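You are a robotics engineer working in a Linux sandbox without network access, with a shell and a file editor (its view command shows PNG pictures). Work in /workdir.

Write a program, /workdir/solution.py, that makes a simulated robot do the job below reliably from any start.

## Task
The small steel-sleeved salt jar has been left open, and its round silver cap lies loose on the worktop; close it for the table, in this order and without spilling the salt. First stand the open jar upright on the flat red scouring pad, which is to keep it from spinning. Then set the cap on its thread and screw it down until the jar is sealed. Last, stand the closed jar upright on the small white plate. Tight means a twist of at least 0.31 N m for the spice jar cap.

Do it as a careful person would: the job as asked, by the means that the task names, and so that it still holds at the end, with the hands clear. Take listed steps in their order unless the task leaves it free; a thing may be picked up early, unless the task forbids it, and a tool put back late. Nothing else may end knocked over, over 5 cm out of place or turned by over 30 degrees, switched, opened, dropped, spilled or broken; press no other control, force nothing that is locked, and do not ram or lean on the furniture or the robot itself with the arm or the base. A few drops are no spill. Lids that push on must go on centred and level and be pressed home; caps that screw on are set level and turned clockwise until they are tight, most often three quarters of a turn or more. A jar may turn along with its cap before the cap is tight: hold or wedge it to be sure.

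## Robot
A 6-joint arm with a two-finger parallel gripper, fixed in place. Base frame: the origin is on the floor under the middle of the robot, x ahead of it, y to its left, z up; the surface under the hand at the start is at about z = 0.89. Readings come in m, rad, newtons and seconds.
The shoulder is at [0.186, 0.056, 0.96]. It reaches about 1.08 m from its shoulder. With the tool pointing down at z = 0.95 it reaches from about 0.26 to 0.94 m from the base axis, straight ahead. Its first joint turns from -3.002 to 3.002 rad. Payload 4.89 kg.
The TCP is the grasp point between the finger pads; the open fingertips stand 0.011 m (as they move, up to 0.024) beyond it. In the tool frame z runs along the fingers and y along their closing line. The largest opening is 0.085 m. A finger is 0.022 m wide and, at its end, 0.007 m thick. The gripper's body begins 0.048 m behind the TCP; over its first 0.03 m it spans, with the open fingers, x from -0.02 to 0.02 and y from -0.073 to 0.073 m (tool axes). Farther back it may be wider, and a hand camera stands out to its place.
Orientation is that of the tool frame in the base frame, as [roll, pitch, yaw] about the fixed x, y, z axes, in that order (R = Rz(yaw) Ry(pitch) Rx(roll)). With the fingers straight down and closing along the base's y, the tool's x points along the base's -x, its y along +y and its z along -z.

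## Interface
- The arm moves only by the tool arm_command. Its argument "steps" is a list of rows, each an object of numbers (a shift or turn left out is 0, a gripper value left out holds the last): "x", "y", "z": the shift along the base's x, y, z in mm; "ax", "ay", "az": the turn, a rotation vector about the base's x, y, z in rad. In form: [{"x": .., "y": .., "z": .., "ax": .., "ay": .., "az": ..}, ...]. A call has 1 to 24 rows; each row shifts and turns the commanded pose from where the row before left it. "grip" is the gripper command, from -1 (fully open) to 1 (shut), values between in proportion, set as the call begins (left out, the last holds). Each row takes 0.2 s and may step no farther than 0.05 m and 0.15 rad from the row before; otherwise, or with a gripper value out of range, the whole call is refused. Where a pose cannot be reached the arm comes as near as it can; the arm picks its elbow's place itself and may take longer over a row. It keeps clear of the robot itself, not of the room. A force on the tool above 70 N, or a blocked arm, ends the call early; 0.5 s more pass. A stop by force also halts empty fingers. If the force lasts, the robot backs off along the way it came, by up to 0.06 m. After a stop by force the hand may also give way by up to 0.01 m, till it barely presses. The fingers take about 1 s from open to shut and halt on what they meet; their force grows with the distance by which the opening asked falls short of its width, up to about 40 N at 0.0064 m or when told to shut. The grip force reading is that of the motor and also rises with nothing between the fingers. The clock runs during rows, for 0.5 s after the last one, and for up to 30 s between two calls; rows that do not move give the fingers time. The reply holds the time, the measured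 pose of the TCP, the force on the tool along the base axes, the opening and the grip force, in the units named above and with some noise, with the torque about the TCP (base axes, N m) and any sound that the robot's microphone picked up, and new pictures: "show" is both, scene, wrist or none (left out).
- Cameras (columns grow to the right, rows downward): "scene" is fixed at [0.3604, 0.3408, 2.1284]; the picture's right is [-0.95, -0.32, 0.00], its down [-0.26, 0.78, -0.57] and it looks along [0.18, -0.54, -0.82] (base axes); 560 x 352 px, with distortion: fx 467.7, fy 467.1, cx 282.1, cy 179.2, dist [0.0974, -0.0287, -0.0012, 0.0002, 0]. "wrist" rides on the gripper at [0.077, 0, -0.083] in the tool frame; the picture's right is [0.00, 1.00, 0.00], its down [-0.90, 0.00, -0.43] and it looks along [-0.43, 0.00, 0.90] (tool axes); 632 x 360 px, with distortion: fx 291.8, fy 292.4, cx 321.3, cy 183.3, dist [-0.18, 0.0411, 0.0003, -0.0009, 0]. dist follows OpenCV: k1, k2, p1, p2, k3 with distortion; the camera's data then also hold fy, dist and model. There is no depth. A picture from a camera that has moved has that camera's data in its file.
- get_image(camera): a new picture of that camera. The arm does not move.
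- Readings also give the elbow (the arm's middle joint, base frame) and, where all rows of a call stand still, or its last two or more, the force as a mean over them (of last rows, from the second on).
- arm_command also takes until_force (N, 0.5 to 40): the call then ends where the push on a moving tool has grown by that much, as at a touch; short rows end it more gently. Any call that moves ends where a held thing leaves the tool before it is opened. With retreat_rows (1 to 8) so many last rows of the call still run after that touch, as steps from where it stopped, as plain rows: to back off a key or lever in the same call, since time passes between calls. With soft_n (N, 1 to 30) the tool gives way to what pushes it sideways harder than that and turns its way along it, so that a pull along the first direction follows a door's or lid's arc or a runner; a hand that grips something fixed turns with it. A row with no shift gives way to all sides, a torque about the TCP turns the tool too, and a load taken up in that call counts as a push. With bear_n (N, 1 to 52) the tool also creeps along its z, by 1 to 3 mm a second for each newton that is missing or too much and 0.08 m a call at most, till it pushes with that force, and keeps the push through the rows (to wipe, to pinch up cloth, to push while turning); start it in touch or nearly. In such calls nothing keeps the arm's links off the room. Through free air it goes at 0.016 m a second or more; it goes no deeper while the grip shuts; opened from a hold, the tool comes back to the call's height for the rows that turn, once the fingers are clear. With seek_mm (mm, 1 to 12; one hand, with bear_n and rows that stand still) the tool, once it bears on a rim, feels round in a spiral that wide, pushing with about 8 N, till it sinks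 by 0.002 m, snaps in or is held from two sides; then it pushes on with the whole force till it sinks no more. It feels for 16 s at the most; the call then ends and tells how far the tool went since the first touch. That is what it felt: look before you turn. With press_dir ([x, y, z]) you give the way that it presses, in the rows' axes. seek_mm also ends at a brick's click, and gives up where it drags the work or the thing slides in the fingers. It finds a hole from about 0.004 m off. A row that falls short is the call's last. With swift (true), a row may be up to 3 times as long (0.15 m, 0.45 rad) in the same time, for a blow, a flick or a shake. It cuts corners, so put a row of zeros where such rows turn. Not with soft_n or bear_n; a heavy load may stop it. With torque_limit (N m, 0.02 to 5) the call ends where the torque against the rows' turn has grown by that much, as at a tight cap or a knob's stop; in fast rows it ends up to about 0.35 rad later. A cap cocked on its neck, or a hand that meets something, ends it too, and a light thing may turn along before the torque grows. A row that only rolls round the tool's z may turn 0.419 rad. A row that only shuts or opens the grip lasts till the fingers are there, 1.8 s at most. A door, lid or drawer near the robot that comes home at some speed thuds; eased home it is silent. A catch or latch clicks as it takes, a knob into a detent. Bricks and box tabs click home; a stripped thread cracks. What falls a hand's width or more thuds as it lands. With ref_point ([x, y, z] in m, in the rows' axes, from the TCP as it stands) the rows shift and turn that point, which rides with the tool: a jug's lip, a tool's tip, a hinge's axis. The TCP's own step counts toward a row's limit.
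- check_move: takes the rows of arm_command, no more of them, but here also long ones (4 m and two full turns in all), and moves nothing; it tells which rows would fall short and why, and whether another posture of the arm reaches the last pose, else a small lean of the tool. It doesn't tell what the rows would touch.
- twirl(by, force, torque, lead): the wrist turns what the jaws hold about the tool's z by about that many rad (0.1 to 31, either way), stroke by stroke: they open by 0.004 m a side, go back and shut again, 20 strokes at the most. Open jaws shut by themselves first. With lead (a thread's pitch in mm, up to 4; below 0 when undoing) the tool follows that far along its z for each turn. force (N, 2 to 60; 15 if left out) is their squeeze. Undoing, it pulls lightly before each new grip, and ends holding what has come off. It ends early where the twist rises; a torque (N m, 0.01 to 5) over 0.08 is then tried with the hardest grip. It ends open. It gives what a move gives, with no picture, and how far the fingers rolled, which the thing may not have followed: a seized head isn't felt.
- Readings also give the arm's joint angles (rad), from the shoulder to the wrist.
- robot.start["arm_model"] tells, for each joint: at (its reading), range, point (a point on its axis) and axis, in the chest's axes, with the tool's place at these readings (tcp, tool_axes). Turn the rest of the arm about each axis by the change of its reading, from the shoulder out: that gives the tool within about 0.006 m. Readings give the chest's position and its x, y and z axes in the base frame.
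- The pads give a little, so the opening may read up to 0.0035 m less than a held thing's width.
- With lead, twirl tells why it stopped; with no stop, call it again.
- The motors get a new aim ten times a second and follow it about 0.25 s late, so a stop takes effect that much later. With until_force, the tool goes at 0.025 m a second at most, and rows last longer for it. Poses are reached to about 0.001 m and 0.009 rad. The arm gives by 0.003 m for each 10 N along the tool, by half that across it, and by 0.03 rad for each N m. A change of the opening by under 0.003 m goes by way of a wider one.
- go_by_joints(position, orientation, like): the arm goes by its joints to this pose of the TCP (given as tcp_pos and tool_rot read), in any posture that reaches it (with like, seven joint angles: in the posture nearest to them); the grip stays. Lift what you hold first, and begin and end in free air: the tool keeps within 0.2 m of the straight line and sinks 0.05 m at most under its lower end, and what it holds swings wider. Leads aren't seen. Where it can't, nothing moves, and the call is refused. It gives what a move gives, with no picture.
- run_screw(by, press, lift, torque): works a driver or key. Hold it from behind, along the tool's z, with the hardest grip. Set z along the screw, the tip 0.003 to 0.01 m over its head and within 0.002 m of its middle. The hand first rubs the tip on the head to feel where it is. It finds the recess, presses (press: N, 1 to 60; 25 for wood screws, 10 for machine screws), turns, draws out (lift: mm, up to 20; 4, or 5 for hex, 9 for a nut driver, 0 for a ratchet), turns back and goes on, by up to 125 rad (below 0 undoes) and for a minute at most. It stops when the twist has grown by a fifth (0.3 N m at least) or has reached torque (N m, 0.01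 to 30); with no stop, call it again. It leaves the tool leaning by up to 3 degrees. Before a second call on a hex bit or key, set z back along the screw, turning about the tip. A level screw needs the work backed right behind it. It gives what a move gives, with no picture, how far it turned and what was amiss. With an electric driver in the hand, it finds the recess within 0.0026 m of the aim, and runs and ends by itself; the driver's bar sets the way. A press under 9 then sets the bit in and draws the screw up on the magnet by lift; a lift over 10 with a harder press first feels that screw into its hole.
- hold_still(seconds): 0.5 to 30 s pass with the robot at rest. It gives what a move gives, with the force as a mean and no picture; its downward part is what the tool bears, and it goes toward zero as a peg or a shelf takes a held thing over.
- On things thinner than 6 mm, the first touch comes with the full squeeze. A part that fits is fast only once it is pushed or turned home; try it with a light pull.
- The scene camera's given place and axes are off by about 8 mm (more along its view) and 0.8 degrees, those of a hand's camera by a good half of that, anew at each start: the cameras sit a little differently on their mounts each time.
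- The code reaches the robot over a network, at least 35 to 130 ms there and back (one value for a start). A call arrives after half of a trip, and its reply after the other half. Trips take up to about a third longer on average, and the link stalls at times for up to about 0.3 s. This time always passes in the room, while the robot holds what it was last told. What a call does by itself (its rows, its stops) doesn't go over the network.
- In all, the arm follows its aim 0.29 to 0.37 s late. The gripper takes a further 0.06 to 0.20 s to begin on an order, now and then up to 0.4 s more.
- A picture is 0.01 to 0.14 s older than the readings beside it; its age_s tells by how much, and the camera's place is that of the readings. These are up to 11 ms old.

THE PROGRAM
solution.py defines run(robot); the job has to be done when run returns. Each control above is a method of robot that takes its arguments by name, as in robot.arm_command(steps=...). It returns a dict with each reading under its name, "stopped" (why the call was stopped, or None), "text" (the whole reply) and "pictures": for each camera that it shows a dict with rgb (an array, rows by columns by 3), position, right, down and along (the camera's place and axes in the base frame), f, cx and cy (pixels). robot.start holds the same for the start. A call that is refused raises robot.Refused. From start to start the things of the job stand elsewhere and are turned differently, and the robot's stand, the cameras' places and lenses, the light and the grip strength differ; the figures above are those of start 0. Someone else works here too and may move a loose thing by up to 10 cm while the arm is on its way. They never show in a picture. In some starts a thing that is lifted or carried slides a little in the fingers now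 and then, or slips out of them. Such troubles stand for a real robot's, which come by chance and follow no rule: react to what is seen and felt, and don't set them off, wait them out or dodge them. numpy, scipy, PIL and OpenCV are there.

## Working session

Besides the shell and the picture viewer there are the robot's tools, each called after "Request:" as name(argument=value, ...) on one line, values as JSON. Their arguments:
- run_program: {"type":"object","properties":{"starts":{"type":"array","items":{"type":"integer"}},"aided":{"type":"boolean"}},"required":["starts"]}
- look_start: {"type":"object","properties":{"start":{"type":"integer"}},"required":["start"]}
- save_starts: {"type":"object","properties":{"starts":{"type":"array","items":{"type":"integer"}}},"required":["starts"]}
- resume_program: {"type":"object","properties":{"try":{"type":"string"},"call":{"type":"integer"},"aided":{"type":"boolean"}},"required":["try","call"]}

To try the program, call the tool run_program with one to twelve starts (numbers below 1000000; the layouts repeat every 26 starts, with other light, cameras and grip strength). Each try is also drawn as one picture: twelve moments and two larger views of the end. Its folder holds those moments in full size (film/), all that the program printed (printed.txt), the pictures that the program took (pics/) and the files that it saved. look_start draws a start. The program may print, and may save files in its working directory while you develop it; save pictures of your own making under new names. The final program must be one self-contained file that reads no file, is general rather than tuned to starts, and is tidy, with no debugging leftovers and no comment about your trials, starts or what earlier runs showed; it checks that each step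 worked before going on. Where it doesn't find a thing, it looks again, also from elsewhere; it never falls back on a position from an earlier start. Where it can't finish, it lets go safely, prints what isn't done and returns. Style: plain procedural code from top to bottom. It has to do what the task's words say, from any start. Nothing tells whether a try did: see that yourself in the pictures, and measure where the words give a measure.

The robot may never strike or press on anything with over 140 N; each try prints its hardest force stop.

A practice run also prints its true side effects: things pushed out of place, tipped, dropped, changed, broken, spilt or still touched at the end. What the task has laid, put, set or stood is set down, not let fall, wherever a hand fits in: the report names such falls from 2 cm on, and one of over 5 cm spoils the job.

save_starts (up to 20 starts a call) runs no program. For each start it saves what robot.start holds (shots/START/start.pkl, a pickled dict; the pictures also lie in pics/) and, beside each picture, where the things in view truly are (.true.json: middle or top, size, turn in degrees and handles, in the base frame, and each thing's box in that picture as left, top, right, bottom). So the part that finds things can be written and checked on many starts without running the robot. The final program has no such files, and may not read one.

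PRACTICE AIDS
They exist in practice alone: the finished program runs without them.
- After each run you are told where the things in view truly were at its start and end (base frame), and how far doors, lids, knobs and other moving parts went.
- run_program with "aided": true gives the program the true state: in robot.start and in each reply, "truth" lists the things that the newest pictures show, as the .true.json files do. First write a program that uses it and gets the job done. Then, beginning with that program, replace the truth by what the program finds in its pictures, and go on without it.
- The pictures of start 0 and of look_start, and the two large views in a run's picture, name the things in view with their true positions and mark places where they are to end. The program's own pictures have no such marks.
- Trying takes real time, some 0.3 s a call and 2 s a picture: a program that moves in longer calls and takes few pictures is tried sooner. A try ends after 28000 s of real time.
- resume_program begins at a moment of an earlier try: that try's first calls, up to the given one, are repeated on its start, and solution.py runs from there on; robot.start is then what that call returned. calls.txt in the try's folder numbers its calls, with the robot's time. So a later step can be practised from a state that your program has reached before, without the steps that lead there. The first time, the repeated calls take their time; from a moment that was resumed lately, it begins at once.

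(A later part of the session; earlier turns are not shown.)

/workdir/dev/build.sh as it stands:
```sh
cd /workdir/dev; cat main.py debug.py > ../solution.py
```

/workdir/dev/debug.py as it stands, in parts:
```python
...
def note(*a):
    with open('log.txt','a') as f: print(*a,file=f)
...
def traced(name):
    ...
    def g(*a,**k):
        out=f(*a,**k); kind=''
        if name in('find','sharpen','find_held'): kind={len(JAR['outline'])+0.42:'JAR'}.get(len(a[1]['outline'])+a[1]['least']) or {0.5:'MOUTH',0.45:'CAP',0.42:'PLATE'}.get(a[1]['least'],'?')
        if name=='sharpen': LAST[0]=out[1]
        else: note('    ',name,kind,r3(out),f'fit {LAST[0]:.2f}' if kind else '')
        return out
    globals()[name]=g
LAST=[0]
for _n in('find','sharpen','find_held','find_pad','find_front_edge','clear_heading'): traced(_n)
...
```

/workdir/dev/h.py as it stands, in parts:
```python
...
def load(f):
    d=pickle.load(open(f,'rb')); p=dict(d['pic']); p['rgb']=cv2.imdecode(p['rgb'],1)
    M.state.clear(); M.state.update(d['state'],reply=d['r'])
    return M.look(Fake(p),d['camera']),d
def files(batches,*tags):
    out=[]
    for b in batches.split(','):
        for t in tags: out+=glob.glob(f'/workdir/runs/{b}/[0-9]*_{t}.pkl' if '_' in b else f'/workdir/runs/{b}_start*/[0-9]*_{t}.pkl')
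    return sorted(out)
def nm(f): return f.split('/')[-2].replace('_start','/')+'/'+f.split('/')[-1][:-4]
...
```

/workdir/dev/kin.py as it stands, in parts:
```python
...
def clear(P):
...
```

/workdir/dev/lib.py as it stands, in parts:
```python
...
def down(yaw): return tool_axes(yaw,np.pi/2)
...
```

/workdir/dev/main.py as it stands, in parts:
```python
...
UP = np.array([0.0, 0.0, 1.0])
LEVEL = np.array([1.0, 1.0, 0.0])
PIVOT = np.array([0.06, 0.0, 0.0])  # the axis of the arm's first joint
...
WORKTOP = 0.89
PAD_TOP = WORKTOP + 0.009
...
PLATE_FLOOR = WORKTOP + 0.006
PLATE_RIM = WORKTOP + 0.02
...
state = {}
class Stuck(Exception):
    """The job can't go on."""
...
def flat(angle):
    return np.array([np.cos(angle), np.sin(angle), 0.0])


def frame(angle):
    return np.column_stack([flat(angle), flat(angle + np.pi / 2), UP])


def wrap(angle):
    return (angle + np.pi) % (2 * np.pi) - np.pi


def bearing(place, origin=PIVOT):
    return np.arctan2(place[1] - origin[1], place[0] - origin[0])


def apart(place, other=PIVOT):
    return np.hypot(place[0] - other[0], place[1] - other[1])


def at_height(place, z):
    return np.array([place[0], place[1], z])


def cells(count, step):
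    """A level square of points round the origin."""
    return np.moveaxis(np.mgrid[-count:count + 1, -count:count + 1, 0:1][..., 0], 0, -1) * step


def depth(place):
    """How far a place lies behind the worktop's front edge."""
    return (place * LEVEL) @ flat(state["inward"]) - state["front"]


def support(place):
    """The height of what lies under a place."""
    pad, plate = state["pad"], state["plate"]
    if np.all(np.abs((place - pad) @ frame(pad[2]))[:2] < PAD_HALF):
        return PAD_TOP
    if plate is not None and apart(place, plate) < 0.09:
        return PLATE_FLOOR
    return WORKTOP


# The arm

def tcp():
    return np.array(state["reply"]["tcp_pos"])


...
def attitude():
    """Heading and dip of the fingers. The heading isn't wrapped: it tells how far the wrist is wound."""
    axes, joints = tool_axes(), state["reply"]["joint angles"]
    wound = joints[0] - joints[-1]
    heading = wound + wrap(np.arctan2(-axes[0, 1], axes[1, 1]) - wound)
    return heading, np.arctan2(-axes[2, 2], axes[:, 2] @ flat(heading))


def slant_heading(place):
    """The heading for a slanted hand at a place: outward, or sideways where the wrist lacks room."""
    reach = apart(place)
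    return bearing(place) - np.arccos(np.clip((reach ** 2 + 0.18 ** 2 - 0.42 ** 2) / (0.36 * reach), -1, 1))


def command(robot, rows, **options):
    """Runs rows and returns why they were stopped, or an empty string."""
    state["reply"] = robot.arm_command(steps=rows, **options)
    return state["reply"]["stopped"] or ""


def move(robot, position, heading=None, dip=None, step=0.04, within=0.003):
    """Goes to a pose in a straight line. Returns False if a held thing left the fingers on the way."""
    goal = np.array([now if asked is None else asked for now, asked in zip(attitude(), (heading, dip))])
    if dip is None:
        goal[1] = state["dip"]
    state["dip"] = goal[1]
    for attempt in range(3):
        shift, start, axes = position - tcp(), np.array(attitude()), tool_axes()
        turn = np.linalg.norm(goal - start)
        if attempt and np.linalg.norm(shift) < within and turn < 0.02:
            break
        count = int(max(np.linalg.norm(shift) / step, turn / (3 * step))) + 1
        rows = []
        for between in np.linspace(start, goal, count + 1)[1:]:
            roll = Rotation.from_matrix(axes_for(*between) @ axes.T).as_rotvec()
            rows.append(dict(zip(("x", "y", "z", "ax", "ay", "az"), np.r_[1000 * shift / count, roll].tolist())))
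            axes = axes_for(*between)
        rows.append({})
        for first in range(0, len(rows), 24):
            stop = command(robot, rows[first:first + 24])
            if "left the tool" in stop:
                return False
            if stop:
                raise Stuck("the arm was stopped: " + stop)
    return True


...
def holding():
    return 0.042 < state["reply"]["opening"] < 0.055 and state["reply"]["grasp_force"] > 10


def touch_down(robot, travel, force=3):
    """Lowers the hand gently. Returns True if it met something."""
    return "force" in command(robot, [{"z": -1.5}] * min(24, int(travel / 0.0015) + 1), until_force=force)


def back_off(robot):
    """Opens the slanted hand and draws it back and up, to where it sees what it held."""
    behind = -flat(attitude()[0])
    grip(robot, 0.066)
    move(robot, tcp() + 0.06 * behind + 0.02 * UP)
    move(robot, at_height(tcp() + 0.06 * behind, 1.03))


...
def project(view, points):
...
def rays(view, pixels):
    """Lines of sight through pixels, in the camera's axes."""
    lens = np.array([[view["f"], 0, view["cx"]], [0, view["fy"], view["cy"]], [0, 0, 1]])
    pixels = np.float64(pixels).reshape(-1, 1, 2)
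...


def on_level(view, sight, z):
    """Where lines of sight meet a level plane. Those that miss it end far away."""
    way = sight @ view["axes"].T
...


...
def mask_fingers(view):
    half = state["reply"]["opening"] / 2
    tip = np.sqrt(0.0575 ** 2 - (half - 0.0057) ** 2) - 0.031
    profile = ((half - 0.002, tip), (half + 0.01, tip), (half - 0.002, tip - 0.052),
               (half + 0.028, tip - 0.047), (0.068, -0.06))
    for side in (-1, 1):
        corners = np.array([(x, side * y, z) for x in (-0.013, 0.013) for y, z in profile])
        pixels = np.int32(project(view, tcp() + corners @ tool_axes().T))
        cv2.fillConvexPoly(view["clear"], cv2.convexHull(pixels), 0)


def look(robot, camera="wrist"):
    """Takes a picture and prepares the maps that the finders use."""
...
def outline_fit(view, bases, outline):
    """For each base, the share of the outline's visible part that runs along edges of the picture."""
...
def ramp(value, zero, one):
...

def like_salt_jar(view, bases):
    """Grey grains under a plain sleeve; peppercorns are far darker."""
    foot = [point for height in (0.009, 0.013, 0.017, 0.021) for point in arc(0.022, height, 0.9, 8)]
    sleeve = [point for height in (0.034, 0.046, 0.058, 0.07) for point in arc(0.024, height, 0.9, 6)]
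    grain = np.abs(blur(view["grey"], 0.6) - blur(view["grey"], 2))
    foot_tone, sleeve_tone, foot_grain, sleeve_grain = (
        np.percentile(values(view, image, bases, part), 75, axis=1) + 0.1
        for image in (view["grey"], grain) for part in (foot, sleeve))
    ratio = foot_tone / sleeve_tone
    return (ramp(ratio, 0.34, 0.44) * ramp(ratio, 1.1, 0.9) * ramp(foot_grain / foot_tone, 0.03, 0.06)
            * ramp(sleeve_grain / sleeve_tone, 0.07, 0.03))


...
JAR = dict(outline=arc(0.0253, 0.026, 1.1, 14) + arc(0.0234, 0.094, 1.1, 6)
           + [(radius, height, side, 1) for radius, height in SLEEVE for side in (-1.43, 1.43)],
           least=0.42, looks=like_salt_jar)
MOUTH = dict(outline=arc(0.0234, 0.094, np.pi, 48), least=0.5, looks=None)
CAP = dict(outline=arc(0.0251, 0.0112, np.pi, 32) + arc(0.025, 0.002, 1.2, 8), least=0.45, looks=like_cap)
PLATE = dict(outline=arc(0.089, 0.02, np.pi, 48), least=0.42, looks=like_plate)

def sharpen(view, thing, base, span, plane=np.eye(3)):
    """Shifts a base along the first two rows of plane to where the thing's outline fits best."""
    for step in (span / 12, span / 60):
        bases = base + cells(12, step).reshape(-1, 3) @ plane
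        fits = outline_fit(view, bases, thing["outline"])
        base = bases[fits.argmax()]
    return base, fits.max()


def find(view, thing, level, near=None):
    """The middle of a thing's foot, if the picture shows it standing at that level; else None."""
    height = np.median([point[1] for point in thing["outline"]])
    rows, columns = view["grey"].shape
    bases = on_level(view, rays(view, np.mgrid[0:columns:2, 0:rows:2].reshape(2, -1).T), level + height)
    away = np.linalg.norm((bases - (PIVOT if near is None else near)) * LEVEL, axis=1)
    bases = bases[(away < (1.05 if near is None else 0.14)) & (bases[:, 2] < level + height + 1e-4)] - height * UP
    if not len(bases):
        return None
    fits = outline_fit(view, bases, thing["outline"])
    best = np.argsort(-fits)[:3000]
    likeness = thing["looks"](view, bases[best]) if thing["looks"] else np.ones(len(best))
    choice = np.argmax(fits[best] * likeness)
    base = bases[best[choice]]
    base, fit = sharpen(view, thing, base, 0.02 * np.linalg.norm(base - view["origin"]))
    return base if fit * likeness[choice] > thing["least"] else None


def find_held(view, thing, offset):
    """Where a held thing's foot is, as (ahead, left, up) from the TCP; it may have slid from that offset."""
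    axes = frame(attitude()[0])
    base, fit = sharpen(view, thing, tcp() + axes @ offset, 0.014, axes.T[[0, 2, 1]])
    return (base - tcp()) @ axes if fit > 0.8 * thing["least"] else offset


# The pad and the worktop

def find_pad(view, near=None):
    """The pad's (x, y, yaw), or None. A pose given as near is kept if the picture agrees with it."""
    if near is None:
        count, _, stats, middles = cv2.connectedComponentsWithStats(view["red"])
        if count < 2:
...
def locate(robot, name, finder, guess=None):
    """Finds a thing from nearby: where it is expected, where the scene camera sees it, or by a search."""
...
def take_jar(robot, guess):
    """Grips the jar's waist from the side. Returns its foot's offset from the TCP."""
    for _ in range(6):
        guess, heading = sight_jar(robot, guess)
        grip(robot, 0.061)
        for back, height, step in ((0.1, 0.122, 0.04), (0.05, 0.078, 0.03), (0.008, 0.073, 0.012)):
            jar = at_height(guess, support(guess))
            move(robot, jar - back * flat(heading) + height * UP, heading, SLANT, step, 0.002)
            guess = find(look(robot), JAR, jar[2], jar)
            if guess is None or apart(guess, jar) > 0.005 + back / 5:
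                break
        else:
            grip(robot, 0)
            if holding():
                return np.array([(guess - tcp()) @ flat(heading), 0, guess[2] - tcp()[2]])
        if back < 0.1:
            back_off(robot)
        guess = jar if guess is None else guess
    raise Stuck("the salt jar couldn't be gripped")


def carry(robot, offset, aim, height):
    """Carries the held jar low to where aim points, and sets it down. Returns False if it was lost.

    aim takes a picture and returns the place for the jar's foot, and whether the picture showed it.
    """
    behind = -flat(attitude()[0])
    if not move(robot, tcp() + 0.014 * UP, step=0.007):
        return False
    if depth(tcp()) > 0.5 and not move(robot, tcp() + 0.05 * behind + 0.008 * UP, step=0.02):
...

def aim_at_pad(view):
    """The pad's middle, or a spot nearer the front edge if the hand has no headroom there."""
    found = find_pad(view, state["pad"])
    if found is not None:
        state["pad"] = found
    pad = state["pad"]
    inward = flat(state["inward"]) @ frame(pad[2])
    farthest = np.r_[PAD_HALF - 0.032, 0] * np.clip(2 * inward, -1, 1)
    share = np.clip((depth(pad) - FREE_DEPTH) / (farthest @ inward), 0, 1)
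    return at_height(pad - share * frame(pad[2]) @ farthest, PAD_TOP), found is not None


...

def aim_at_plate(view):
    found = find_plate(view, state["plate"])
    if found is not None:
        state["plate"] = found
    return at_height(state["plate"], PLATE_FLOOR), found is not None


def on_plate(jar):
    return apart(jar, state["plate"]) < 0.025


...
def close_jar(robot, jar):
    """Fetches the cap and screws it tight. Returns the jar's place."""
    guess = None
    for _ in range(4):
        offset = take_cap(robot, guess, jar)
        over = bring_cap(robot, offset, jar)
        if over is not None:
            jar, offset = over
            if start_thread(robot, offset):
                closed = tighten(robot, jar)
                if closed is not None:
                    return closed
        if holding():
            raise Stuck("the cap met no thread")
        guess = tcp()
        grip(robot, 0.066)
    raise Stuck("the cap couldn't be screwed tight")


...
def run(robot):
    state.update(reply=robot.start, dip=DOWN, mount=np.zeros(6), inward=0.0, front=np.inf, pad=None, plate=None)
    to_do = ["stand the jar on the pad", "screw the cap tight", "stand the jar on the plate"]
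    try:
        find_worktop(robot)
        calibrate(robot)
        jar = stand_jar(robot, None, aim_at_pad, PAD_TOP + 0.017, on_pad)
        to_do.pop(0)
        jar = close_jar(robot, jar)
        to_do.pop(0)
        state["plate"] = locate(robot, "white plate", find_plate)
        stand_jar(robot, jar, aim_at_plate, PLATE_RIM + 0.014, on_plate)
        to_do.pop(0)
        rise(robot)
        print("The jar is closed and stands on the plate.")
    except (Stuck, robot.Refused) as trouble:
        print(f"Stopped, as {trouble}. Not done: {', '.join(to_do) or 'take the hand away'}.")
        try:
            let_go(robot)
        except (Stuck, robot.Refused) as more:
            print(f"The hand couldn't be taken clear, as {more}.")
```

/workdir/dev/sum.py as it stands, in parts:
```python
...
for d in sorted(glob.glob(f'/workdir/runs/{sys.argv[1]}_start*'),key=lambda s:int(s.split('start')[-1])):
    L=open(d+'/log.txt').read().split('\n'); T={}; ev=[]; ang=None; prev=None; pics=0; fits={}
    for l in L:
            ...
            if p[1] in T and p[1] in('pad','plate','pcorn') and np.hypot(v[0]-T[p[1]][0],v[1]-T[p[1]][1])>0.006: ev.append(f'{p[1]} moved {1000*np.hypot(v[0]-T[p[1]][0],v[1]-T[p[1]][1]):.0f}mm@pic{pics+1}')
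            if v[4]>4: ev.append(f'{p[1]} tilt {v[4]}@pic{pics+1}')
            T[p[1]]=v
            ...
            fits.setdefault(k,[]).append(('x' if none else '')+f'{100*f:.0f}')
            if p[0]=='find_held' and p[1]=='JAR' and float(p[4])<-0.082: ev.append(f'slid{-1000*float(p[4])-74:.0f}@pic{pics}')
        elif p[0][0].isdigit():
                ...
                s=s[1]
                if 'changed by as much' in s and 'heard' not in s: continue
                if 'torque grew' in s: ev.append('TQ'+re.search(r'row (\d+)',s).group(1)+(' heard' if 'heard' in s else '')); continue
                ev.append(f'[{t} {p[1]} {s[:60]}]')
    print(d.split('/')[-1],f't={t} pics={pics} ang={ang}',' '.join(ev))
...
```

```bash
cd /workdir/dev && cp main.py main_v1.py && python - <<'EOF'
s=open('main.py').read()
def rep(a,b,n=1):
    global s
    assert s.count(a)>=1,a
    if n==1: assert s.count(a)==1,(s.count(a),a)
    s=s.replace(a,b)
def block(start,end,new):
    global s
    i=s.index(start); j=s.index(end,i); s=s[:i]+new+s[j:]
rep('''    if plate is not None and apart(place, plate) < 0.09:
        return PLATE_FLOOR
    return WORKTOP
''','''    if plate is not None and apart(place, plate) < 0.09:
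        return PLATE_FLOOR if apart(place, plate) < 0.06 else PLATE_RIM
    return WORKTOP


def even_under(place):
    """Whether the jar or the cap would stand level at a place."""
    return len({support(place + 0.032 * flat(angle)) for angle in np.arange(0, 2 * np.pi, 0.4)}) == 1
''')
rep('''def move(robot, position, heading=None, dip=None, step=0.04, within=0.003):
    """Goes to a pose in a straight line. Returns False if a held thing left the fingers on the way."""''',
'''def move(robot, position, heading=None, dip=None, step=0.04, within=0.003, **options):
    """Goes to a pose in a straight line. Returns False if a held thing was lost or a touch was felt."""''')
rep('''            stop = command(robot, rows[first:first + 24])
            if "left the tool" in stop:''','''            stop = command(robot, rows[first:first + 24], **options)
            if "left the tool" in stop or "as was asked" in stop:''')
rep('''    return (ramp(ratio, 0.34, 0.44) * ramp(ratio, 1.1, 0.9) * ramp(foot_grain / foot_tone, 0.03, 0.06)
            * ramp(sleeve_grain / sleeve_tone, 0.07, 0.03))''','''    return (ramp(ratio, 0.32, 0.42) * ramp(ratio, 1.0, 0.8) * ramp(foot_grain / foot_tone, 0.04, 0.08)
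            * ramp(sleeve_grain / sleeve_tone, 0.055, 0.025))''')
block('def sharpen(','# The pad and the worktop','''def sharpen(view, thing, base, span, plane=np.eye(3)):
    """Shifts a base along the first two rows of plane to where the thing's outline fits best."""
    for count, step in ((18, span / 18), (8, span / 90)):
        bases = base + cells(count, step).reshape(-1, 3) @ plane
        fits = outline_fit(view, bases, thing["outline"])
        base = bases[fits.argmax()]
    return base, fits.max()


def find(view, thing, level, near=None):
    """The middle of a thing's foot, if the picture shows it standing at that level; else None."""
    height = np.median([point[1] for point in thing["outline"]])
    rows, columns = view["grey"].shape
    bases = on_level(view, rays(view, np.mgrid[0:columns:2, 0:rows:2].reshape(2, -1).T), level + height)
    away = np.linalg.norm((bases - (PIVOT if near is None else near)) * LEVEL, axis=1)
    bases = bases[(away < (1.05 if near is None else 0.14)) & (bases[:, 2] < level + height + 1e-4)] - height * UP
    if not len(bases):
        return None
    fits = outline_fit(view, bases, thing["outline"])
    best, found = thing["least"], None
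    for _ in range(40):
        if fits.max() < 0.7 * best:
            break
        peak = bases[fits.argmax()]
        fits[np.linalg.norm(bases - peak, axis=1) < 0.025] = 0
        base, fit = sharpen(view, thing, peak, 0.02 * np.linalg.norm(peak - view["origin"]))
        score = fit * thing["looks"](view, base[None])[0] if thing["looks"] else fit
        if score > best:
            best, found = score, base
    return found


def find_held(view, thing, offset):
    """Where a held thing's foot is, as (ahead, left, up) from the TCP; it may have slid from that offset."""
    axes = frame(attitude()[0])
    expected = tcp() + axes @ offset
    base, fit = sharpen(view, thing, expected - thing["slide"] / 2 * UP, thing["slide"], axes.T[[0, 2, 1]])
    slid = fit > max(0.8 * thing["least"], outline_fit(view, expected[None], thing["outline"])[0] + 0.05)
    return (base - tcp()) @ axes if slid else offset


''')
rep("least=0.42, looks=like_salt_jar)","least=0.44, looks=like_salt_jar, slide=0.024)")
rep("least=0.45, looks=like_cap)","least=0.45, looks=like_cap,\n           slide=0.01)")
rep('''        cv2.fillConvexPoly(view["clear"], cv2.convexHull(pixels), 0)
''','''        cv2.fillConvexPoly(view["clear"], cv2.convexHull(pixels), 0)
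''')
rep("((0.1, 0.122, 0.04), (0.05, 0.078, 0.03), (0.008, 0.073, 0.012))","((0.1, 0.122, 0.04), (0.05, 0.074, 0.03), (0.008, 0.064, 0.012))")
block('def carry(','def aim_at_pad','''def without_jar(view, foot):
    """The view with the held jar blanked out."""
    rims = [foot + 0.028 * flat(angle) + height * UP for angle in np.arange(0, 6.3, 0.3) for height in (0, 0.09)]
    keep = cv2.fillConvexPoly(view["clear"].copy(), cv2.convexHull(np.int32(project(view, rims))), 0)
    return dict(view, clear=keep, edges=view["edges"] * keep[..., None], pale=view["pale"] * keep,
                red=view["red"] * keep)


def next_stop(foot, place):
    """A short step for the jar's foot towards a place: clear of the wall first, and round the loose cap."""
    if depth(foot) > 0.51:
        way = (0.49 - depth(foot)) * flat(state["inward"])
        if depth(foot) > 0.54:
            way = -0.05 * flat(attitude()[0])
    else:
        way = (place - foot) * LEVEL
    goal = foot + way / np.ceil(np.linalg.norm(way) / 0.07)
    cap = state["cap"]
    if cap is not None and apart(goal, cap) < min(0.075, apart(place, cap)):
        swing = np.sign(wrap(bearing(place, cap) - bearing(foot, cap))) or 1
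        goal = cap + 0.075 * flat(bearing(foot, cap) + 0.7 * swing)
    return goal


def carry(robot, offset, aim, height):
    """Carries the held jar, low and slowly, to where aim points, and sets it down. Returns where it is.

    aim takes a picture and returns the place for the jar's foot, and whether the picture showed it.
    The jar is set down early if it slides far in the fingers, and is taken back if the place isn't seen.
    """
    gripped, unseen = offset, 0
    home = foot = tcp() + frame(attitude()[0]) @ offset
    move(robot, at_height(tcp(), height - offset[2]), step=0.006)
    for _ in range(40):
        if not holding():
            return tcp() + frame(attitude()[0]) @ offset
        view = look(robot)
        offset = find_held(view, JAR, offset)
        foot = tcp() + frame(attitude()[0]) @ offset
        if unseen < 20:
            place, seen = aim(without_jar(view, foot))
            unseen = 0 if seen else unseen + 1
        if np.linalg.norm(offset - gripped) > 0.018 and even_under(foot) and depth(foot) < 0.52:
            break
        if apart(foot, place) < 0.007 and unseen >= 2 and place is not home:
            place, unseen = home, 20
        if apart(foot, place) < 0.007:
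            break
        if foot[2] < height - 0.004:
            move(robot, at_height(tcp(), height - offset[2]), step=0.006)
            continue
        goal = at_height(next_stop(foot, place), height)
        heading = attitude()[0] if depth(foot) > 0.54 else slant_heading(goal)
        move(robot, goal - frame(heading) @ offset, heading, step=0.008, within=0.005, until_force=1.5)
    set_down(robot, offset, support(foot))
    return foot


def set_down(robot, offset, level):
    """Lowers the held jar till it stands."""
    move(robot, at_height(tcp(), min(tcp()[2], level + 0.008 - offset[2])), step=0.006)
    if not touch_down(robot, 0.024) and holding():
        raise Stuck("the jar met nothing to stand on")


def stand_jar(robot, guess, survey, aim, height, arrived):
    """Moves the jar till a picture shows it upright where it belongs. Returns its place."""
    for _ in range(6):
        survey(robot)
        guess = carry(robot, take_jar(robot, guess), aim, height)
        back_off(robot)
        view = look(robot)
        seen = aim(view)[1]
        jar = find(view, JAR, support(guess), guess)
        if jar is not None:
            if not seen:
                survey(robot)
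            if arrived(jar):
                return jar
            guess = jar
    raise Stuck("the jar didn't stay where it was put")


def survey_pad(robot):
    state["pad"] = locate(robot, "red pad", find_pad, state["pad"])


''')
block('def aim_at_plate','def on_plate','''def survey_plate(robot):
    state["plate"] = locate(robot, "white plate", find_plate, state["plate"])


def aim_at_plate(view):
    """The plate's middle. Its rim shows only from close by, and so faintly that a move needs better proof."""
    plate, found = state["plate"], None
    if apart(tcp(), plate) < 0.17:
        found = find(view, dict(PLATE, least=0.22), WORKTOP, plate)
    if found is not None and apart(found, plate) > 0.012:
        found = find(view, dict(PLATE, least=0.36), WORKTOP, plate)
    if found is not None:
        state["plate"] = found
    return at_height(state["plate"], PLATE_FLOOR), found is not None


''')
rep('''    guess = None
    for _ in range(4):
        offset = take_cap''','''    guess, state["cap"] = state["cap"], None
    for _ in range(4):
        offset = take_cap''')
rep('''front=np.inf, pad=None, plate=None)''','''front=np.inf,
                 pad=None, plate=None, cap=None)''')
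rep('''        jar = stand_jar(robot, None, aim_at_pad, PAD_TOP + 0.017, on_pad)''','''        state["cap"] = locate(robot, "cap", find_cap)
        jar = stand_jar(robot, None, survey_pad, aim_at_pad, PAD_TOP + 0.012, on_pad)''')
rep('''        state["plate"] = locate(robot, "white plate", find_plate)
        stand_jar(robot, jar, aim_at_plate, PLATE_RIM + 0.014, on_plate)''','''        stand_jar(robot, jar, survey_plate, aim_at_plate, PLATE_RIM + 0.01, on_plate)''')
open('main.py','w').write(s)
d=open('debug.py').read()
d=d.replace("""kind={len(JAR['outline'])+0.42:'JAR'}.get(len(a[1]['outline'])+a[1]['least']) or {0.5:'MOUTH',0.45:'CAP',0.42:'PLATE'}.get(a[1]['least'],'?')""","""kind=[n for n in('JAR','MOUTH','CAP','PLATE') if globals()[n]['outline'] is a[1]['outline']][0]""")
d=d.replace("""        if name=='sharpen': LAST[0]=out[1]
        else: note(""","""        if name=='sharpen': ALL.append(out); return out
        if name=='find': LAST[0]=max([f for b,f in ALL if out is None or b is out]+[0])
        if name=='find_held': LAST[0]=ALL[-1][1]
        ALL.clear()
        note(""").replace("LAST=[0]","LAST=[0]; ALL=[]")
open('debug.py','w').write(d)
EOF
grep -h "changed by as much" ../runs/015_start9/calls.txt ../runs/013_start6/log.txt | head -2 | cut -c1-400; sh build.sh; cd ..; python -c "import solution"
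```

```text
53.0 [0.4563, -0.3118, 0.9867] [3.136, 0.84, 1.573] [-0.1, 0.1, -0.9] [0.0, 0.05, 0.02] 0.0453 28.6 0.716 stopped in row 9: the force on the tool changed by as much as was asked; the commanded pose now lies on the row's line, as far along as the tool got []
82.1 [0.4555, -0.3203, 1.0222] [-3.136, 0.004, -2.634] [-0.2, -0.5, 1.1] [-0.05, 0.02, -0.01] 0.0495 29.9 -1.456 stopped in row 9: the force on the tool changed by as much as was asked; the commanded pose now lies on the row's line, as far along as the tool got []
```

Request:
run_program(starts=[9,0,6,13], aided=true)

```text
start 9: the program ran to its end; ended at 263 s after 172 calls; force stops 0; side effects: mug was pushed out of place; picture: runs/016_start9/film.png
truly, at the start (base frame, m): rock salt jar middle [1.019, -0.105, 0.938], turned 143.0 degrees; scouring pad middle [0.423, -0.173, 0.895], turned 47.0 degrees; side plate middle [0.69, -0.538, 0.9], turned -139.0 degrees; wooden spatula middle [0.845, -0.295, 1.285], turned -38.0 degrees; spice jar cap middle [0.59, -0.13, 0.897], turned -90.0 degrees; wide turner middle [0.846, -0.244, 1.32], turned -38.0 degrees; palm scrubber middle [0.836, -0.332, 1.36], turned -150.0 degrees; narrow turner middle [0.844, -0.199, 1.327], turned -38.0 degrees; serving spoon middle [0.846, -0.151, 1.323], turned -38.0 degrees; palm scrubber middle [0.854, -0.363, 1.352], turned -150.0 degrees; cotton glove middle [0.835, -0.434, 1.342], its own corners [[0.781, -0.384, 1.339], [0.797, -0.415, 1.267], [0.872, -0.476, 1.265], [0.861, -0.447, 1.436]], 22% lying open; ladle middle [0.843, -0.114, 1.326], turned -38.0 degrees; cotton glove middle [0.867, -0.43, 1.342], its own corners [[0.83, -0.388, 1.265], [0.841, -0.417, 1.436], [0.921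, -0.48, 1.339], [0.905, -0.449, 1.267]], 23% lying open; rubber glove middle [0.84, -0.55, 1.285], its own corners [[0.772, -0.511, 1.217], [0.775, -0.53, 1.226], [0.899, -0.584, 1.149], [0.875, -0.558, 1.449]], 15% lying open
truly, at the end (base frame, m): rock salt jar middle [0.69, -0.537, 0.944], turned 103.0 degrees; scouring pad middle [0.423, -0.174, 0.895], turned 46.0 degrees; side plate middle [0.69, -0.538, 0.9], turned -139.0 degrees; spice jar cap middle [0.69, -0.537, 1.0], turned -31.0 degrees; rubber glove middle [0.84, -0.55, 1.285], its own corners [[0.772, -0.511, 1.217], [0.775, -0.53, 1.226], [0.899, -0.584, 1.149], [0.875, -0.558, 1.449]], 15% lying open; rubber glove middle [0.862, -0.537, 1.285], its own corners [[0.796, -0.494, 1.217], [0.827, -0.529, 1.448], [0.926, -0.562, 1.149], [0.905, -0.544, 1.234]], 16% lying open; wooden spatula middle [0.845, -0.295, 1.285], turned -38.0 degrees; cotton glove middle [0.835, -0.434, 1.342], its own corners [[0.781, -0.384, 1.339], [0.797, -0.415, 1.267], [0.872, -0.476, 1.265], [0.861, -0.447, 1.436]], 22% lying open; palm scrubber middle [0.854, -0.363, 1.352], turned -150.0 degrees; palm scrubber middle [0.836, -0.332, 1.36], turned -150.0 degrees; cotton glove middle [0.867, -0.43, 1.342], its own corners [[0.83, -0.388, 1.265], [0.841, -0.417, 1.436], [0.921, -0.48, 1.339], [0.905, -0.449, 1.267]], 23% lying open; wide turner middle [0.846, -0.244, 1.32], turned -38.0 degrees; slotted wooden block middle [0.98, -0.475, 0.985], turned -90.0 degrees; sesame mill head middle [0.99, -0.307, 1.053], turned to -0.0 degrees (shut 0.0, open 360.0); narrow turner middle [0.844, -0.199, 1.327], turned -38.0 degrees; sesame mill middle [0.99, -0.307, 0.959], turned -90.0 degrees
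truly, parts that move: pepper mill head turns from 0 (shut) to 360 (open) degrees: 0 at the start, 0 to 0 on the way, 0 at the end; sesame mill head turns from 0 (shut) to 360 (open) degrees: -0 at the start, -0 to -0 on the way, -0 at the end; small tongs arm turns from 0 (shut) to 3 (open) degrees: -0 at the start, -0 to -0 on the way, -0 at the end
The jar is closed and stands on the plate.

start 0: the program ran to its end; ended at 188 s after 127 calls; force stops 0; side effects: none; picture: runs/016_start0/film.png
truly, at the start (base frame, m): rock salt jar middle [0.947, -0.09, 0.938], turned 13.0 degrees; scouring pad middle [0.709, -0.354, 0.895], turned 23.0 degrees; side plate middle [0.442, -0.584, 0.9], turned 27.0 degrees
truly, at the end (base frame, m): rock salt jar middle [0.442, -0.586, 0.944], turned -10.0 degrees; scouring pad middle [0.71, -0.356, 0.895], turned 23.0 degrees; side plate middle [0.442, -0.584, 0.9], turned 27.0 degrees; spice jar cap middle [0.442, -0.586, 1.0], turned -3.0 degrees
truly, parts that move: sesame mill head turns from 0 (shut) to 360 (open) degrees: -0 at the start, -0 to -0 on the way, -0 at the end; pepper mill head turns from 0 (shut) to 360 (open) degrees: 0 at the start, 0 to 0 on the way, 0 at the end
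The jar is closed and stands on the plate.

start 6: the program ran to its end; ended at 225 s after 148 calls; force stops 0; side effects: none; picture: runs/016_start6/film.png
truly, at the start (base frame, m): rock salt jar middle [0.936, -0.148, 0.938], turned -80.0 degrees; scouring pad middle [0.456, -0.321, 0.895], turned -8.0 degrees; side plate middle [0.515, -0.575, 0.9], turned 107.0 degrees; mug middle [0.68, 0.02, 0.937], turned 110.0 degrees; cereal bowl middle [0.69, 0.22, 0.921], turned -90.0 degrees; ladle middle [0.843, -0.164, 1.326], turned -38.0 degrees; spice jar cap middle [0.59, -0.18, 0.897], turned -90.0 degrees
truly, at the end (base frame, m): rock salt jar middle [0.514, -0.572, 0.944], turned -123.0 degrees; scouring pad middle [0.456, -0.323, 0.895], turned -8.0 degrees; side plate middle [0.515, -0.575, 0.9], turned 107.0 degrees; spice jar cap middle [0.514, -0.572, 1.0], turned 46.0 degrees
truly, parts that move: kitchen scale tare button slides from 0 (shut) to 2 (open) mm: -0 at the start, -0 to -0 on the way, -0 at the end; pepper mill head turns from 0 (shut) to 360 (open) degrees: 0 at the start, 0 to 0 on the way, 0 at the end; sesame mill head turns from 0 (shut) to 360 (open) degrees: -0 at the start, -0 to -0 on the way, -0 at the end
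The jar is closed and stands on the plate.

start 13: the program ran to its end; ended at 198 s after 131 calls; force stops 0; side effects: none; picture: runs/016_start13/film.png
truly, at the start (base frame, m): rock salt jar middle [0.885, -0.038, 0.938], turned -91.0 degrees; scouring pad middle [0.556, -0.188, 0.895], turned 175.0 degrees; side plate middle [0.489, -0.469, 0.9], turned -172.0 degrees; mug middle [0.63, 0.12, 0.937], turned 110.0 degrees; cereal bowl middle [0.64, 0.32, 0.921], turned -90.0 degrees; ladle middle [0.793, -0.064, 1.326], turned -38.0 degrees
truly, at the end (base frame, m): rock salt jar middle [0.489, -0.468, 0.944], turned -116.0 degrees; scouring pad middle [0.559, -0.189, 0.895], turned 175.0 degrees; side plate middle [0.489, -0.469, 0.9], turned -172.0 degrees; spice jar cap middle [0.489, -0.468, 1.0], turned -147.0 degrees
truly, parts that move: pepper mill head turns from 0 (shut) to 360 (open) degrees: 0 at the start, 0 to 0 on the way, 0 at the end; sesame mill head turns from 0 (shut) to 360 (open) degrees: -0 at the start, -0 to -0 on the way, -0 at the end
The jar is closed and stands on the plate.
```

```bash
cd /workdir && python - <<'EOF'
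s=open('dev/sum.py').read()
s=s.replace("float(p[4])<-0.082: ev.append(f'slid{-1000*float(p[4])-74:.0f}@pic{pics}')","abs(float(p[4])+0.065-last)>0.004: last=float(p[4])+0.065; ev.append(f'slid{-1000*last:.0f}@{pics}')")
s=s.replace("pics=0; fits={}","pics=0; fits={}; last=0; tl={}")
s=s.replace("if v[4]>4: ev.append(f'{p[1]} tilt {v[4]}@pic{pics+1}')","if abs(v[4]-tl.get(p[1],0))>3: tl[p[1]]=v[4]; ev.append(f'{p[1]}-tilt{v[4]:.0f}@{pics+1}')")
s=s.replace("if 'changed by as much' in s and 'heard' not in s: continue","if 'changed by as much' in s and 'heard' not in s:\n                    if p[1]=='carry.m': ev.append(f'touch@{pics}')\n                    continue")
s=s.replace("            t=p[0]\n","            t=p[0]\n            if p[1]=='take_jar.g' or p[1]=='take_cap.g':\n                if float(l.split(' g ')[1].split()[0])>10: ev.append('G'+p[1][5]); last=0\n")
open('dev/sum.py','w').write(s)
EOF
python dev/sum.py 016 v | cut -c1-620
```

```text
016_start0 t=187.8 pics=46 ang=260.0 Gj slid5@16 slid-0@22 Gc TQ17 TQ3 Gj
     CAP 53,63,61,67,73,76 | JAR 68,72,70,59,70,69,74,78,67,74,70 | _heldJAR 66,65,57,55,50,53,61,57,54,59,59,58,59,58,52,49 | MOUTH 85 | _heldCAP 64 | PLATE x32,x32,63,65,49,37,42,43,50
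016_start6 t=225.1 pics=53 ang=260.0 Gj slid6@19 Gj slid5@30 slid-1@31 Gc TQ17 TQ3 Gj
     CAP x57,60,59,62,63,71,84 | JAR 65,71,71,55,58,72,67,66,51,56,68,74,79,65,67,74 | _heldJAR 57,47,43,46,44,46,44,47,45,48,52,49,55,47,55,53,52 | MOUTH 81 | _heldCAP 69 | PLATE 82,68,45,46,43,50
016_start9 t=262.7 pics=64 ang=259.0 Gj touch@21 touch@22 touch@23 touch@24 touch@25 touch@26 touch@27 touch@31 slid6@32 Gj Gc TQ17 TQ3 Gj slid4@59 slid-0@60
     CAP 48,61,62,66,68,78 | JAR 80,79,78,67,76,69,71,66,60,64,75,72,80,75,79,68 | _heldJAR 54,58,51,50,53,50,52,49,48,53,54,53,57,48,51,51,52,46,51,48,55,57,55,50,53,57,52,52 | MOUTH 86 | _heldCAP 80 | PLATE 43,62,42,64,41,53
016_start13 t=197.5 pics=43 ang=261.0 Gj slid4@17 Gc TQ17 TQ3 Gj
     CAP 55,55,57,58,76,80 | JAR 62,71,72,54,63,74,76,76,66,70,67 | _heldJAR 56,52,45,51,46,49,62,65,64,65,63,59,59,60,61 | MOUTH 87 | _heldCAP 60 | PLATE 81,66,44,52,39,48
```

```bash
cd /workdir && awk '/pic 16 /,/pic 34 /' runs/016_start9/log.txt | grep -v "find_pad\|  pic" | cut -c1-150; awk '/pic 16 /,/pic 22 /' runs/016_start6/log.txt | grep -v "find_pad\|  pic" | cut -c1-150; python dev/mk.py /tmp/a.jpg 3 runs/016_start9/film/0[1-4]*.png runs/016_start9/2[25]_*.pkl; ls runs/016_start9/film
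```

```text
     find JAR 1.0190 -0.1055 0.8900 fit 0.67
39.6 take_jar.m n5 | 1.0113 -0.1009 0.9544 | -0.548 0.733 | F 0.3 0.7 0.3 Tz -0.01 w 0.0613 g 0.1 q7 0.253 
     find JAR 1.0174 -0.1040 0.8900 fit 0.76
42.0 take_jar.g n1 | 1.0113 -0.1008 0.9543 | -0.542 0.732 | F 0.6 0.5 0.2 Tz -0.02 w 0.0477 g 25.9 q7 0.248 
43.7 carry.m n5 | 1.0124 -0.1007 0.9746 | -0.541 0.737 | F 0.1 -0.1 -1.4 Tz -0.03 w 0.0477 g 25.7 q7 0.253 
    T jar 1.020 -0.105 0.958 143.0 1
     find_held JAR 0.0063 -0.0000 -0.0632 fit 0.54
47.1 carry.m n8 | 0.9698 -0.0746 0.9746 | -0.542 0.733 | F -0.1 -0.1 -2.0 Tz -0.01 w 0.0477 g 25.8 q7 0.264 
    T jar 0.977 -0.079 0.958 143.0 0
     find_held JAR 0.0082 0.0000 -0.0643 fit 0.58
50.3 carry.m n8 | 0.9273 -0.0492 0.9749 | -0.544 0.728 | F 0.4 -0.4 -1.3 Tz -0.02 w 0.0477 g 25.8 q7 0.286 
    T jar 0.935 -0.054 0.959 143.0 0
     find_held JAR 0.0082 0.0000 -0.0643 fit 0.51
53.5 carry.m n8 | 0.8845 -0.0226 0.9760 | -0.540 0.739 | F 0.3 -0.7 -1.9 Tz 0.05 w 0.0477 g 25.4 q7 0.311 
    T jar 0.892 -0.027 0.960 143.0 0
     find_held JAR 0.0114 0.0000 -0.0654 fit 0.50
56.3 carry.m n8 | 0.8531 -0.0050 0.9761 | -0.540 0.739 | F 0.4 0.0 -1.8 Tz 0.02 w 0.0477 g 25.2 q7 0.328 stopped in row 7: the force on the tool chang
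    T jar 0.861 -0.010 0.960 143.0 0
     find_held JAR 0.0114 0.0000 -0.0654 fit 0.53
58.1 carry.m n23 | 0.8507 -0.0050 0.9764 | -0.472 0.733 | F -0.7 -0.2 -1.3 Tz 0.01 w 0.0477 g 25.7 q7 0.265 stopped in row 5: the force on the tool ch
    T jar 0.859 -0.009 0.960 147.0 0
     find_held JAR 0.0114 0.0000 -0.0654 fit 0.50
59.9 carry.m n21 | 0.8478 -0.0065 0.9770 | -0.417 0.735 | F 0.5 0.2 -1.4 Tz 0.0 w 0.0477 g 25.8 q7 0.211 stopped in row 5: the force on the tool chang
    T jar 0.856 -0.010 0.961 150.0 0
     find_held JAR 0.0114 0.0000 -0.0654 fit 0.52
61.6 carry.m n17 | 0.8417 -0.0079 0.9773 | -0.381 0.735 | F -0.1 0.6 -1.3 Tz -0.01 w 0.0477 g 25.9 q7 0.175 stopped in row 4: the force on the tool ch
    T jar 0.850 -0.011 0.961 152.0 0
     find_held JAR 0.0114 0.0000 -0.0654 fit 0.49
63.1 carry.m n15 | 0.8363 -0.0108 0.9770 | -0.347 0.737 | F 0.4 1.1 -1.3 Tz -0.02 w 0.0477 g 26.0 q7 0.141 stopped in row 4: the force on the tool cha
    T jar 0.844 -0.014 0.961 154.0 0
     find_held JAR 0.0114 0.0000 -0.0654 fit 0.48
64.6 carry.m n14 | 0.8315 -0.0129 0.9768 | -0.313 0.737 | F 0.8 0.1 -1.6 Tz -0.01 w 0.0477 g 25.4 q7 0.108 stopped in row 3: the force on the tool cha
    T jar 0.840 -0.015 0.961 156.0 0
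     find_held JAR 0.0077 0.0000 -0.0638 fit 0.53
66.3 carry.m n12 | 0.8213 -0.0168 0.9765 | -0.243 0.738 | F -0.5 0.7 -1.4 Tz -0.04 w 0.0477 g 25.6 q7 0.04 stopped in row 4: the force on the tool cha
    T jar 0.830 -0.019 0.960 160.0 0
     find_held JAR 0.0093 0.0000 -0.0640 fit 0.54
70.1 carry.m n9 | 0.7634 -0.0403 0.9752 | -0.048 0.730 | F -0.2 0.0 -1.3 Tz 0.0 w 0.0477 g 25.0 q7 -0.183 
    T jar 0.772 -0.041 0.959 171.0 0
     find_held JAR 0.0066 0.0000 -0.0638 fit 0.53
73.8 carry.m n9 | 0.7055 -0.0627 0.9749 | -0.097 0.734 | F -0.4 -0.4 -2.2 Tz 0.0 w 0.0477 g 25.4 q7 -0.194 
    T jar 0.714 -0.063 0.958 168.0 0
     find_held JAR 0.0122 0.0000 -0.0656 fit 0.57
77.5 carry.m n9 | 0.6459 -0.0838 0.9753 | -0.137 0.732 | F -0.6 -0.3 -1.7 Tz 0.01 w 0.0477 g 25.2 q7 -0.232 
    T jar 0.655 -0.085 0.959 166.0 0
     find_held JAR 0.0122 0.0000 -0.0656 fit 0.48
83.4 carry.m n24 | 0.6046 -0.0515 0.9779 | -0.695 0.730 | F -0.2 0.4 0.3 Tz 0.0 w 0.0471 g 23.5 q7 0.368 stopped in row 24: the force on the tool chan
    T jar 0.611 -0.057 0.961 138.0 1
     find_held JAR 0.0250 0.0000 -0.0715 fit 0.51
84.9 set_down.m n3 | 0.6045 -0.0513 0.9767 | -0.697 0.736 | F -0.3 -1.6 14.2 Tz 0.03 w 0.0471 g 23.7 q7 0.377 
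86.2 set_down.m n3 | 0.6045 -0.0514 0.9764 | -0.695 0.737 | F 0.1 -3.2 29.6 Tz -0.06 w 0.0471 g 23.4 q7 0.377 
87.5 set_down.m n3 | 0.6040 -0.0515 0.9765 | -0.699 0.739 | F 0.7 -4.3 45.0 Tz -0.05 w 0.0471 g 23.5 q7 0.38 
88.6 set_down.t n17 | 0.6046 -0.0511 0.9763 | -0.702 0.741 | F -1.0 -1.7 2.3 Tz 0.01 w 0.0471 g 23.3 q7 0.384 stopped in row 3: the force on the tool 
90.0 back_off.g n1 | 0.6048 -0.0510 0.9763 | -0.701 0.743 | F 0.0 0.1 0.7 Tz 0.0 w 0.0665 g 0.1 q7 0.38 
91.3 back_off.m n3 | 0.5588 -0.0118 0.9948 | -0.700 0.726 | F 0.1 -1.2 -0.1 Tz 0.02 w 0.0665 g 0.0 q7 0.443 
92.7 back_off.m n3 | 0.5124 0.0256 1.0304 | -0.701 0.739 | F 0.2 0.1 0.4 Tz 0.01 w 0.0665 g 0.1 q7 0.536 
    T jar 0.611 -0.055 0.938 138.0 0
     find JAR 0.6113 -0.0561 0.8900 fit 0.69
94.2 rise.m n2 | 0.5126 0.0270 1.0601 | -0.699 0.728 | F -0.4 0.1 0.3 Tz 0.0 w 0.0665 g 0.1 q7 0.538 
96.7 look_towards.m n9 | 0.4060 -0.1643 1.1207 | -0.445 1.559 | F -0.3 -0.7 -0.2 Tz -0.03 w 0.0665 g 0.1 q7 -0.356 
     find JAR 0.9378 -0.1478 0.8900 fit 0.58
41.4 take_jar.g n1 | 0.9303 -0.1463 0.9537 | -0.254 0.735 | F -0.5 -0.5 0.0 Tz 0.04 w 0.0474 g 29.2 q7 -0.054 
43.1 carry.m n5 | 0.9304 -0.1464 0.9758 | -0.254 0.728 | F 0.0 -0.1 -0.8 Tz 0.01 w 0.0474 g 29.4 q7 -0.056 
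    T jar 0.936 -0.148 0.960 -84.0 0
     find_held JAR 0.0141 0.0000 -0.0666 fit 0.57
46.5 carry.m n8 | 0.8825 -0.1327 0.9768 | -0.254 0.735 | F 0.2 -0.4 -0.9 Tz 0.01 w 0.0474 g 29.6 q7 -0.058 
    T jar 0.888 -0.134 0.961 -84.0 0
     find_held JAR 0.0133 0.0000 -0.0658 fit 0.47
49.8 carry.m n8 | 0.8343 -0.1213 0.9775 | -0.253 0.739 | F 0.2 -0.1 -1.1 Tz 0.01 w 0.0474 g 28.9 q7 -0.068 
    T jar 0.839 -0.123 0.962 -84.0 1
     find_held JAR 0.0258 0.0000 -0.0706 fit 0.43
51.4 set_down.m n3 | 0.8334 -0.1214 0.9689 | -0.254 0.728 | F 0.1 -0.8 -1.7 Tz -0.01 w 0.0474 g 29.7 q7 -0.065 
54.5 set_down.t n17 | 0.8339 -0.1211 0.9537 | -0.253 0.726 | F -0.2 -1.1 0.7 Tz 0.0 w 0.0474 g 29.1 q7 -0.065 stopped in row 13: the force on the tool
55.8 back_off.g n1 | 0.8339 -0.1211 0.9537 | -0.253 0.726 | F 0.0 0.0 0.1 Tz -0.02 w 0.0665 g 0.1 q7 -0.065 
57.2 back_off.m n3 | 0.7752 -0.1058 0.9733 | -0.252 0.735 | F 0.5 0.0 0.1 Tz -0.01 w 0.0665 g 0.1 q7 -0.07 
58.7 back_off.m n4 | 0.7195 -0.0903 1.0298 | -0.252 0.735 | F 0.3 0.2 0.8 Tz 0.03 w 0.0665 g 0.0 q7 -0.082 
    T jar 0.839 -0.123 0.938 -84.0 0
     find JAR 0.8422 -0.1231 0.8900 fit 0.72
60.2 rise.m n2 | 0.7191 -0.0898 1.0604 | -0.252 0.731 | F 0.6 0.5 -0.5 Tz 0.01 w 0.0665 g 0.1 q7 -0.077 
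63.0 look_towards.m n10 | 0.4394 -0.3079 1.1207 | -0.683 1.557 | F 0.0 -0.1 0.6 Tz -0.01 w 0.0665 g 0.1 q7 -0.278 
64.4 look_towards.m n2 | 0.4411 -0.3091 1.1197 | -0.683 1.557 | F 0.4 -0.3 0.0 Tz 0.02 w 0.0665 g 0.0 q7 -0.276 
00_0s.png
01_16s.png
02_32s.png
03_50s.png
04_70s.png
05_89s.png
06_116s.png
07_142s.png
08_168s.png
09_202s.png
10_233s.png
11_263s.png
```

```bash
cd /workdir/dev && cat > u4.py <<'EOF'
from h import *
E=[];C=[]
HELD=dict(M.JAR,outline=M.JAR['outline'][:14]+M.JAR['outline'][20:28])
for f in files('014,015,016','carry'):
    v,d=load(f); T=d['T']
    if d['camera']!='wrist' or T['jar']['tilt']>20: continue
    ax=M.frame(M.attitude()[0]); j=np.array(T['jar']['centre'])-[0,0,0.048]; tr=(j-M.tcp())@ax
    out=[]
    for th in(M.JAR,HELD):
        z=np.arange(-0.11,-0.055,0.0005); off=np.c_[0*z+0.0078,0*z,z]
        fit=M.outline_fit(v,M.tcp()+off@ax.T,th['outline']); i=fit.argmax()
        out+=[z[i]-tr[2],fit[i],fit[np.abs(z-z[i])>0.005].max()]
    E.append(out)
    if abs(out[3])>0.003 or out[4]-out[5]<0.15: print(nm(f),tr.round(3),T['jar']['tilt'],np.round(out,3))
E=np.array(E); print(np.percentile(E,[0,5,50,95,100],axis=0).round(4))
for f in files('014,015,016','bring_cap'):
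    v,d=load(f); T=d['T']; ax=M.frame(M.attitude()[0]); tr=(np.array(T['cap']['centre'])-[0,0,0.0075]-M.tcp())@ax
    b,fit=M.sharpen(v,M.CAP,M.tcp()+ax@[0,0,-0.028],0.01,ax.T[[0,2,1]])
    print(nm(f),tr.round(4),T['cap']['tilt'],((b-M.tcp())@ax).round(4),round(fit,2))
EOF
python u4.py
```

```text
014/0/15_carry [ 0.015  0.001 -0.101] 2 [0.004 0.424 0.197 0.004 0.502 0.138]
014/0/16_carry [ 0.015  0.001 -0.101] 1 [0.003 0.385 0.159 0.003 0.482 0.183]
014/0/17_carry [ 0.015  0.001 -0.101] 2 [0.004 0.47  0.249 0.004 0.547 0.194]
015/2/36_carry [ 0.008  0.    -0.074] 0 [ 0.     0.434  0.24  -0.     0.426  0.294]
015/6/34_carry [ 0.     0.001 -0.086] 8 [ 0.005  0.331  0.289 -0.002  0.363  0.291]
015/6/35_carry [-0.001  0.001 -0.086] 8 [ 0.005  0.356  0.319 -0.002  0.4    0.252]
015/6/37_carry [-0.     0.001 -0.086] 8 [-0.002  0.34   0.329 -0.002  0.431  0.316]
015/6/38_carry [ 0.     0.001 -0.086] 7 [ 0.005  0.329  0.298 -0.002  0.378  0.234]
015/6/40_carry [-0.     0.001 -0.085] 7 [-0.003  0.344  0.322 -0.003  0.436  0.293]
015/6/43_carry [ 0.     0.001 -0.086] 7 [-0.002  0.351  0.328 -0.002  0.446  0.307]
015/6/49_carry [ 0.     0.001 -0.085] 7 [ 0.004  0.335  0.326 -0.002  0.415  0.266]
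015/7/17_carry [ 0.01   0.    -0.074] 2 [0.001 0.394 0.328 0.001 0.525 0.415]
016/6/33_carry [ 0.005 -0.    -0.064] 0 [-0.     0.404  0.343 -0.     0.525  0.402]
016/6/34_carry [ 0.005 -0.    -0.064] 0 [-0.     0.404  0.341 -0.     0.519  0.403]
016/6/35_carry [ 0.005 -0.    -0.064] 0 [-0.001  0.423  0.342 -0.001  0.55   0.404]
016/9/42_carry [ 0.011  0.    -0.067] 2 [0.002 0.381 0.319 0.002 0.523 0.377]
016/9/43_carry [ 0.01  -0.    -0.067] 2 [0.001 0.408 0.303 0.001 0.496 0.382]
[[-3.000e-03  3.236e-01  1.548e-01 -3.000e-03  3.632e-01  1.381e-01]
 [-1.000e-03  3.594e-01  1.732e-01 -2.200e-03  4.354e-01  2.027e-01]
 [ 2.000e-04  5.557e-01  2.473e-01  0.000e+00  6.695e-01  2.772e-01]
 [ 2.000e-03  7.715e-01  3.439e-01  1.200e-03  7.847e-01  4.147e-01]
 [ 4.900e-03  8.637e-01  4.411e-01  3.700e-03  8.670e-01  5.191e-01]]
014/0/23_bring_cap [ 0.0006  0.0001 -0.024 ] 0 [-0.0001  0.     -0.0247] 0.67
014/1/24_bring_cap [-0.0008  0.0006 -0.0241] 0 [-0.0021 -0.     -0.0224] 0.7
015/10/23_bring_cap [ 0.0001  0.0004 -0.0242] 0 [ 0.0001 -0.     -0.0244] 0.68
015/11/22_bring_cap [-0.0005  0.0002 -0.0232] 0 [-0.0011 -0.     -0.0229] 0.6
015/12/22_bring_cap [-0.0002  0.0001 -0.0312] 0 [-0.0007  0.     -0.0311] 0.58
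015/13/23_bring_cap [ 0.0005 -0.0004 -0.0244] 0 [ 0.0036 -0.     -0.0261] 0.6
015/2/25_bring_cap [ 0.0003 -0.0006 -0.0245] 0 [ 0.0008 -0.     -0.0237] 0.7
015/3/28_bring_cap [ 0.0009  0.0002 -0.0239] 0 [ 0.0002 -0.     -0.023 ] 0.67
015/4/22_bring_cap [-0.0001 -0.     -0.0233] 0 [ 0.0001  0.     -0.0248] 0.64
015/5/24_bring_cap [-0.0018 -0.0004 -0.0237] 1 [-0.0024  0.     -0.0217] 0.73
015/6/24_bring_cap [-0.0007 -0.0005 -0.0237] 0 [-0.0013  0.     -0.0216] 0.69
015/7/23_bring_cap [ 0.0003 -0.0001 -0.0238] 0 [ 0.0012 -0.     -0.0243] 0.63
015/8/25_bring_cap [-0.0001  0.0001 -0.0237] 0 [-0.0001 -0.     -0.0242] 0.65
015/9/29_bring_cap [ 0.0007 -0.0005 -0.0279] 0 [-0.0004 -0.     -0.0261] 0.79
016/0/29_bring_cap [ 0.0002  0.0001 -0.0236] 0 [-0.0009  0.     -0.0234] 0.64
016/13/29_bring_cap [ 0.0006  0.0004 -0.0229] 0 [ 0.0051  0.     -0.0272] 0.6
016/6/40_bring_cap [-0.0008  0.0001 -0.0244] 0 [-0.0002  0.     -0.0246] 0.69
016/9/48_bring_cap [ 0.0012  0.     -0.0289] 0 [ 0.      0.     -0.0264] 0.8
```

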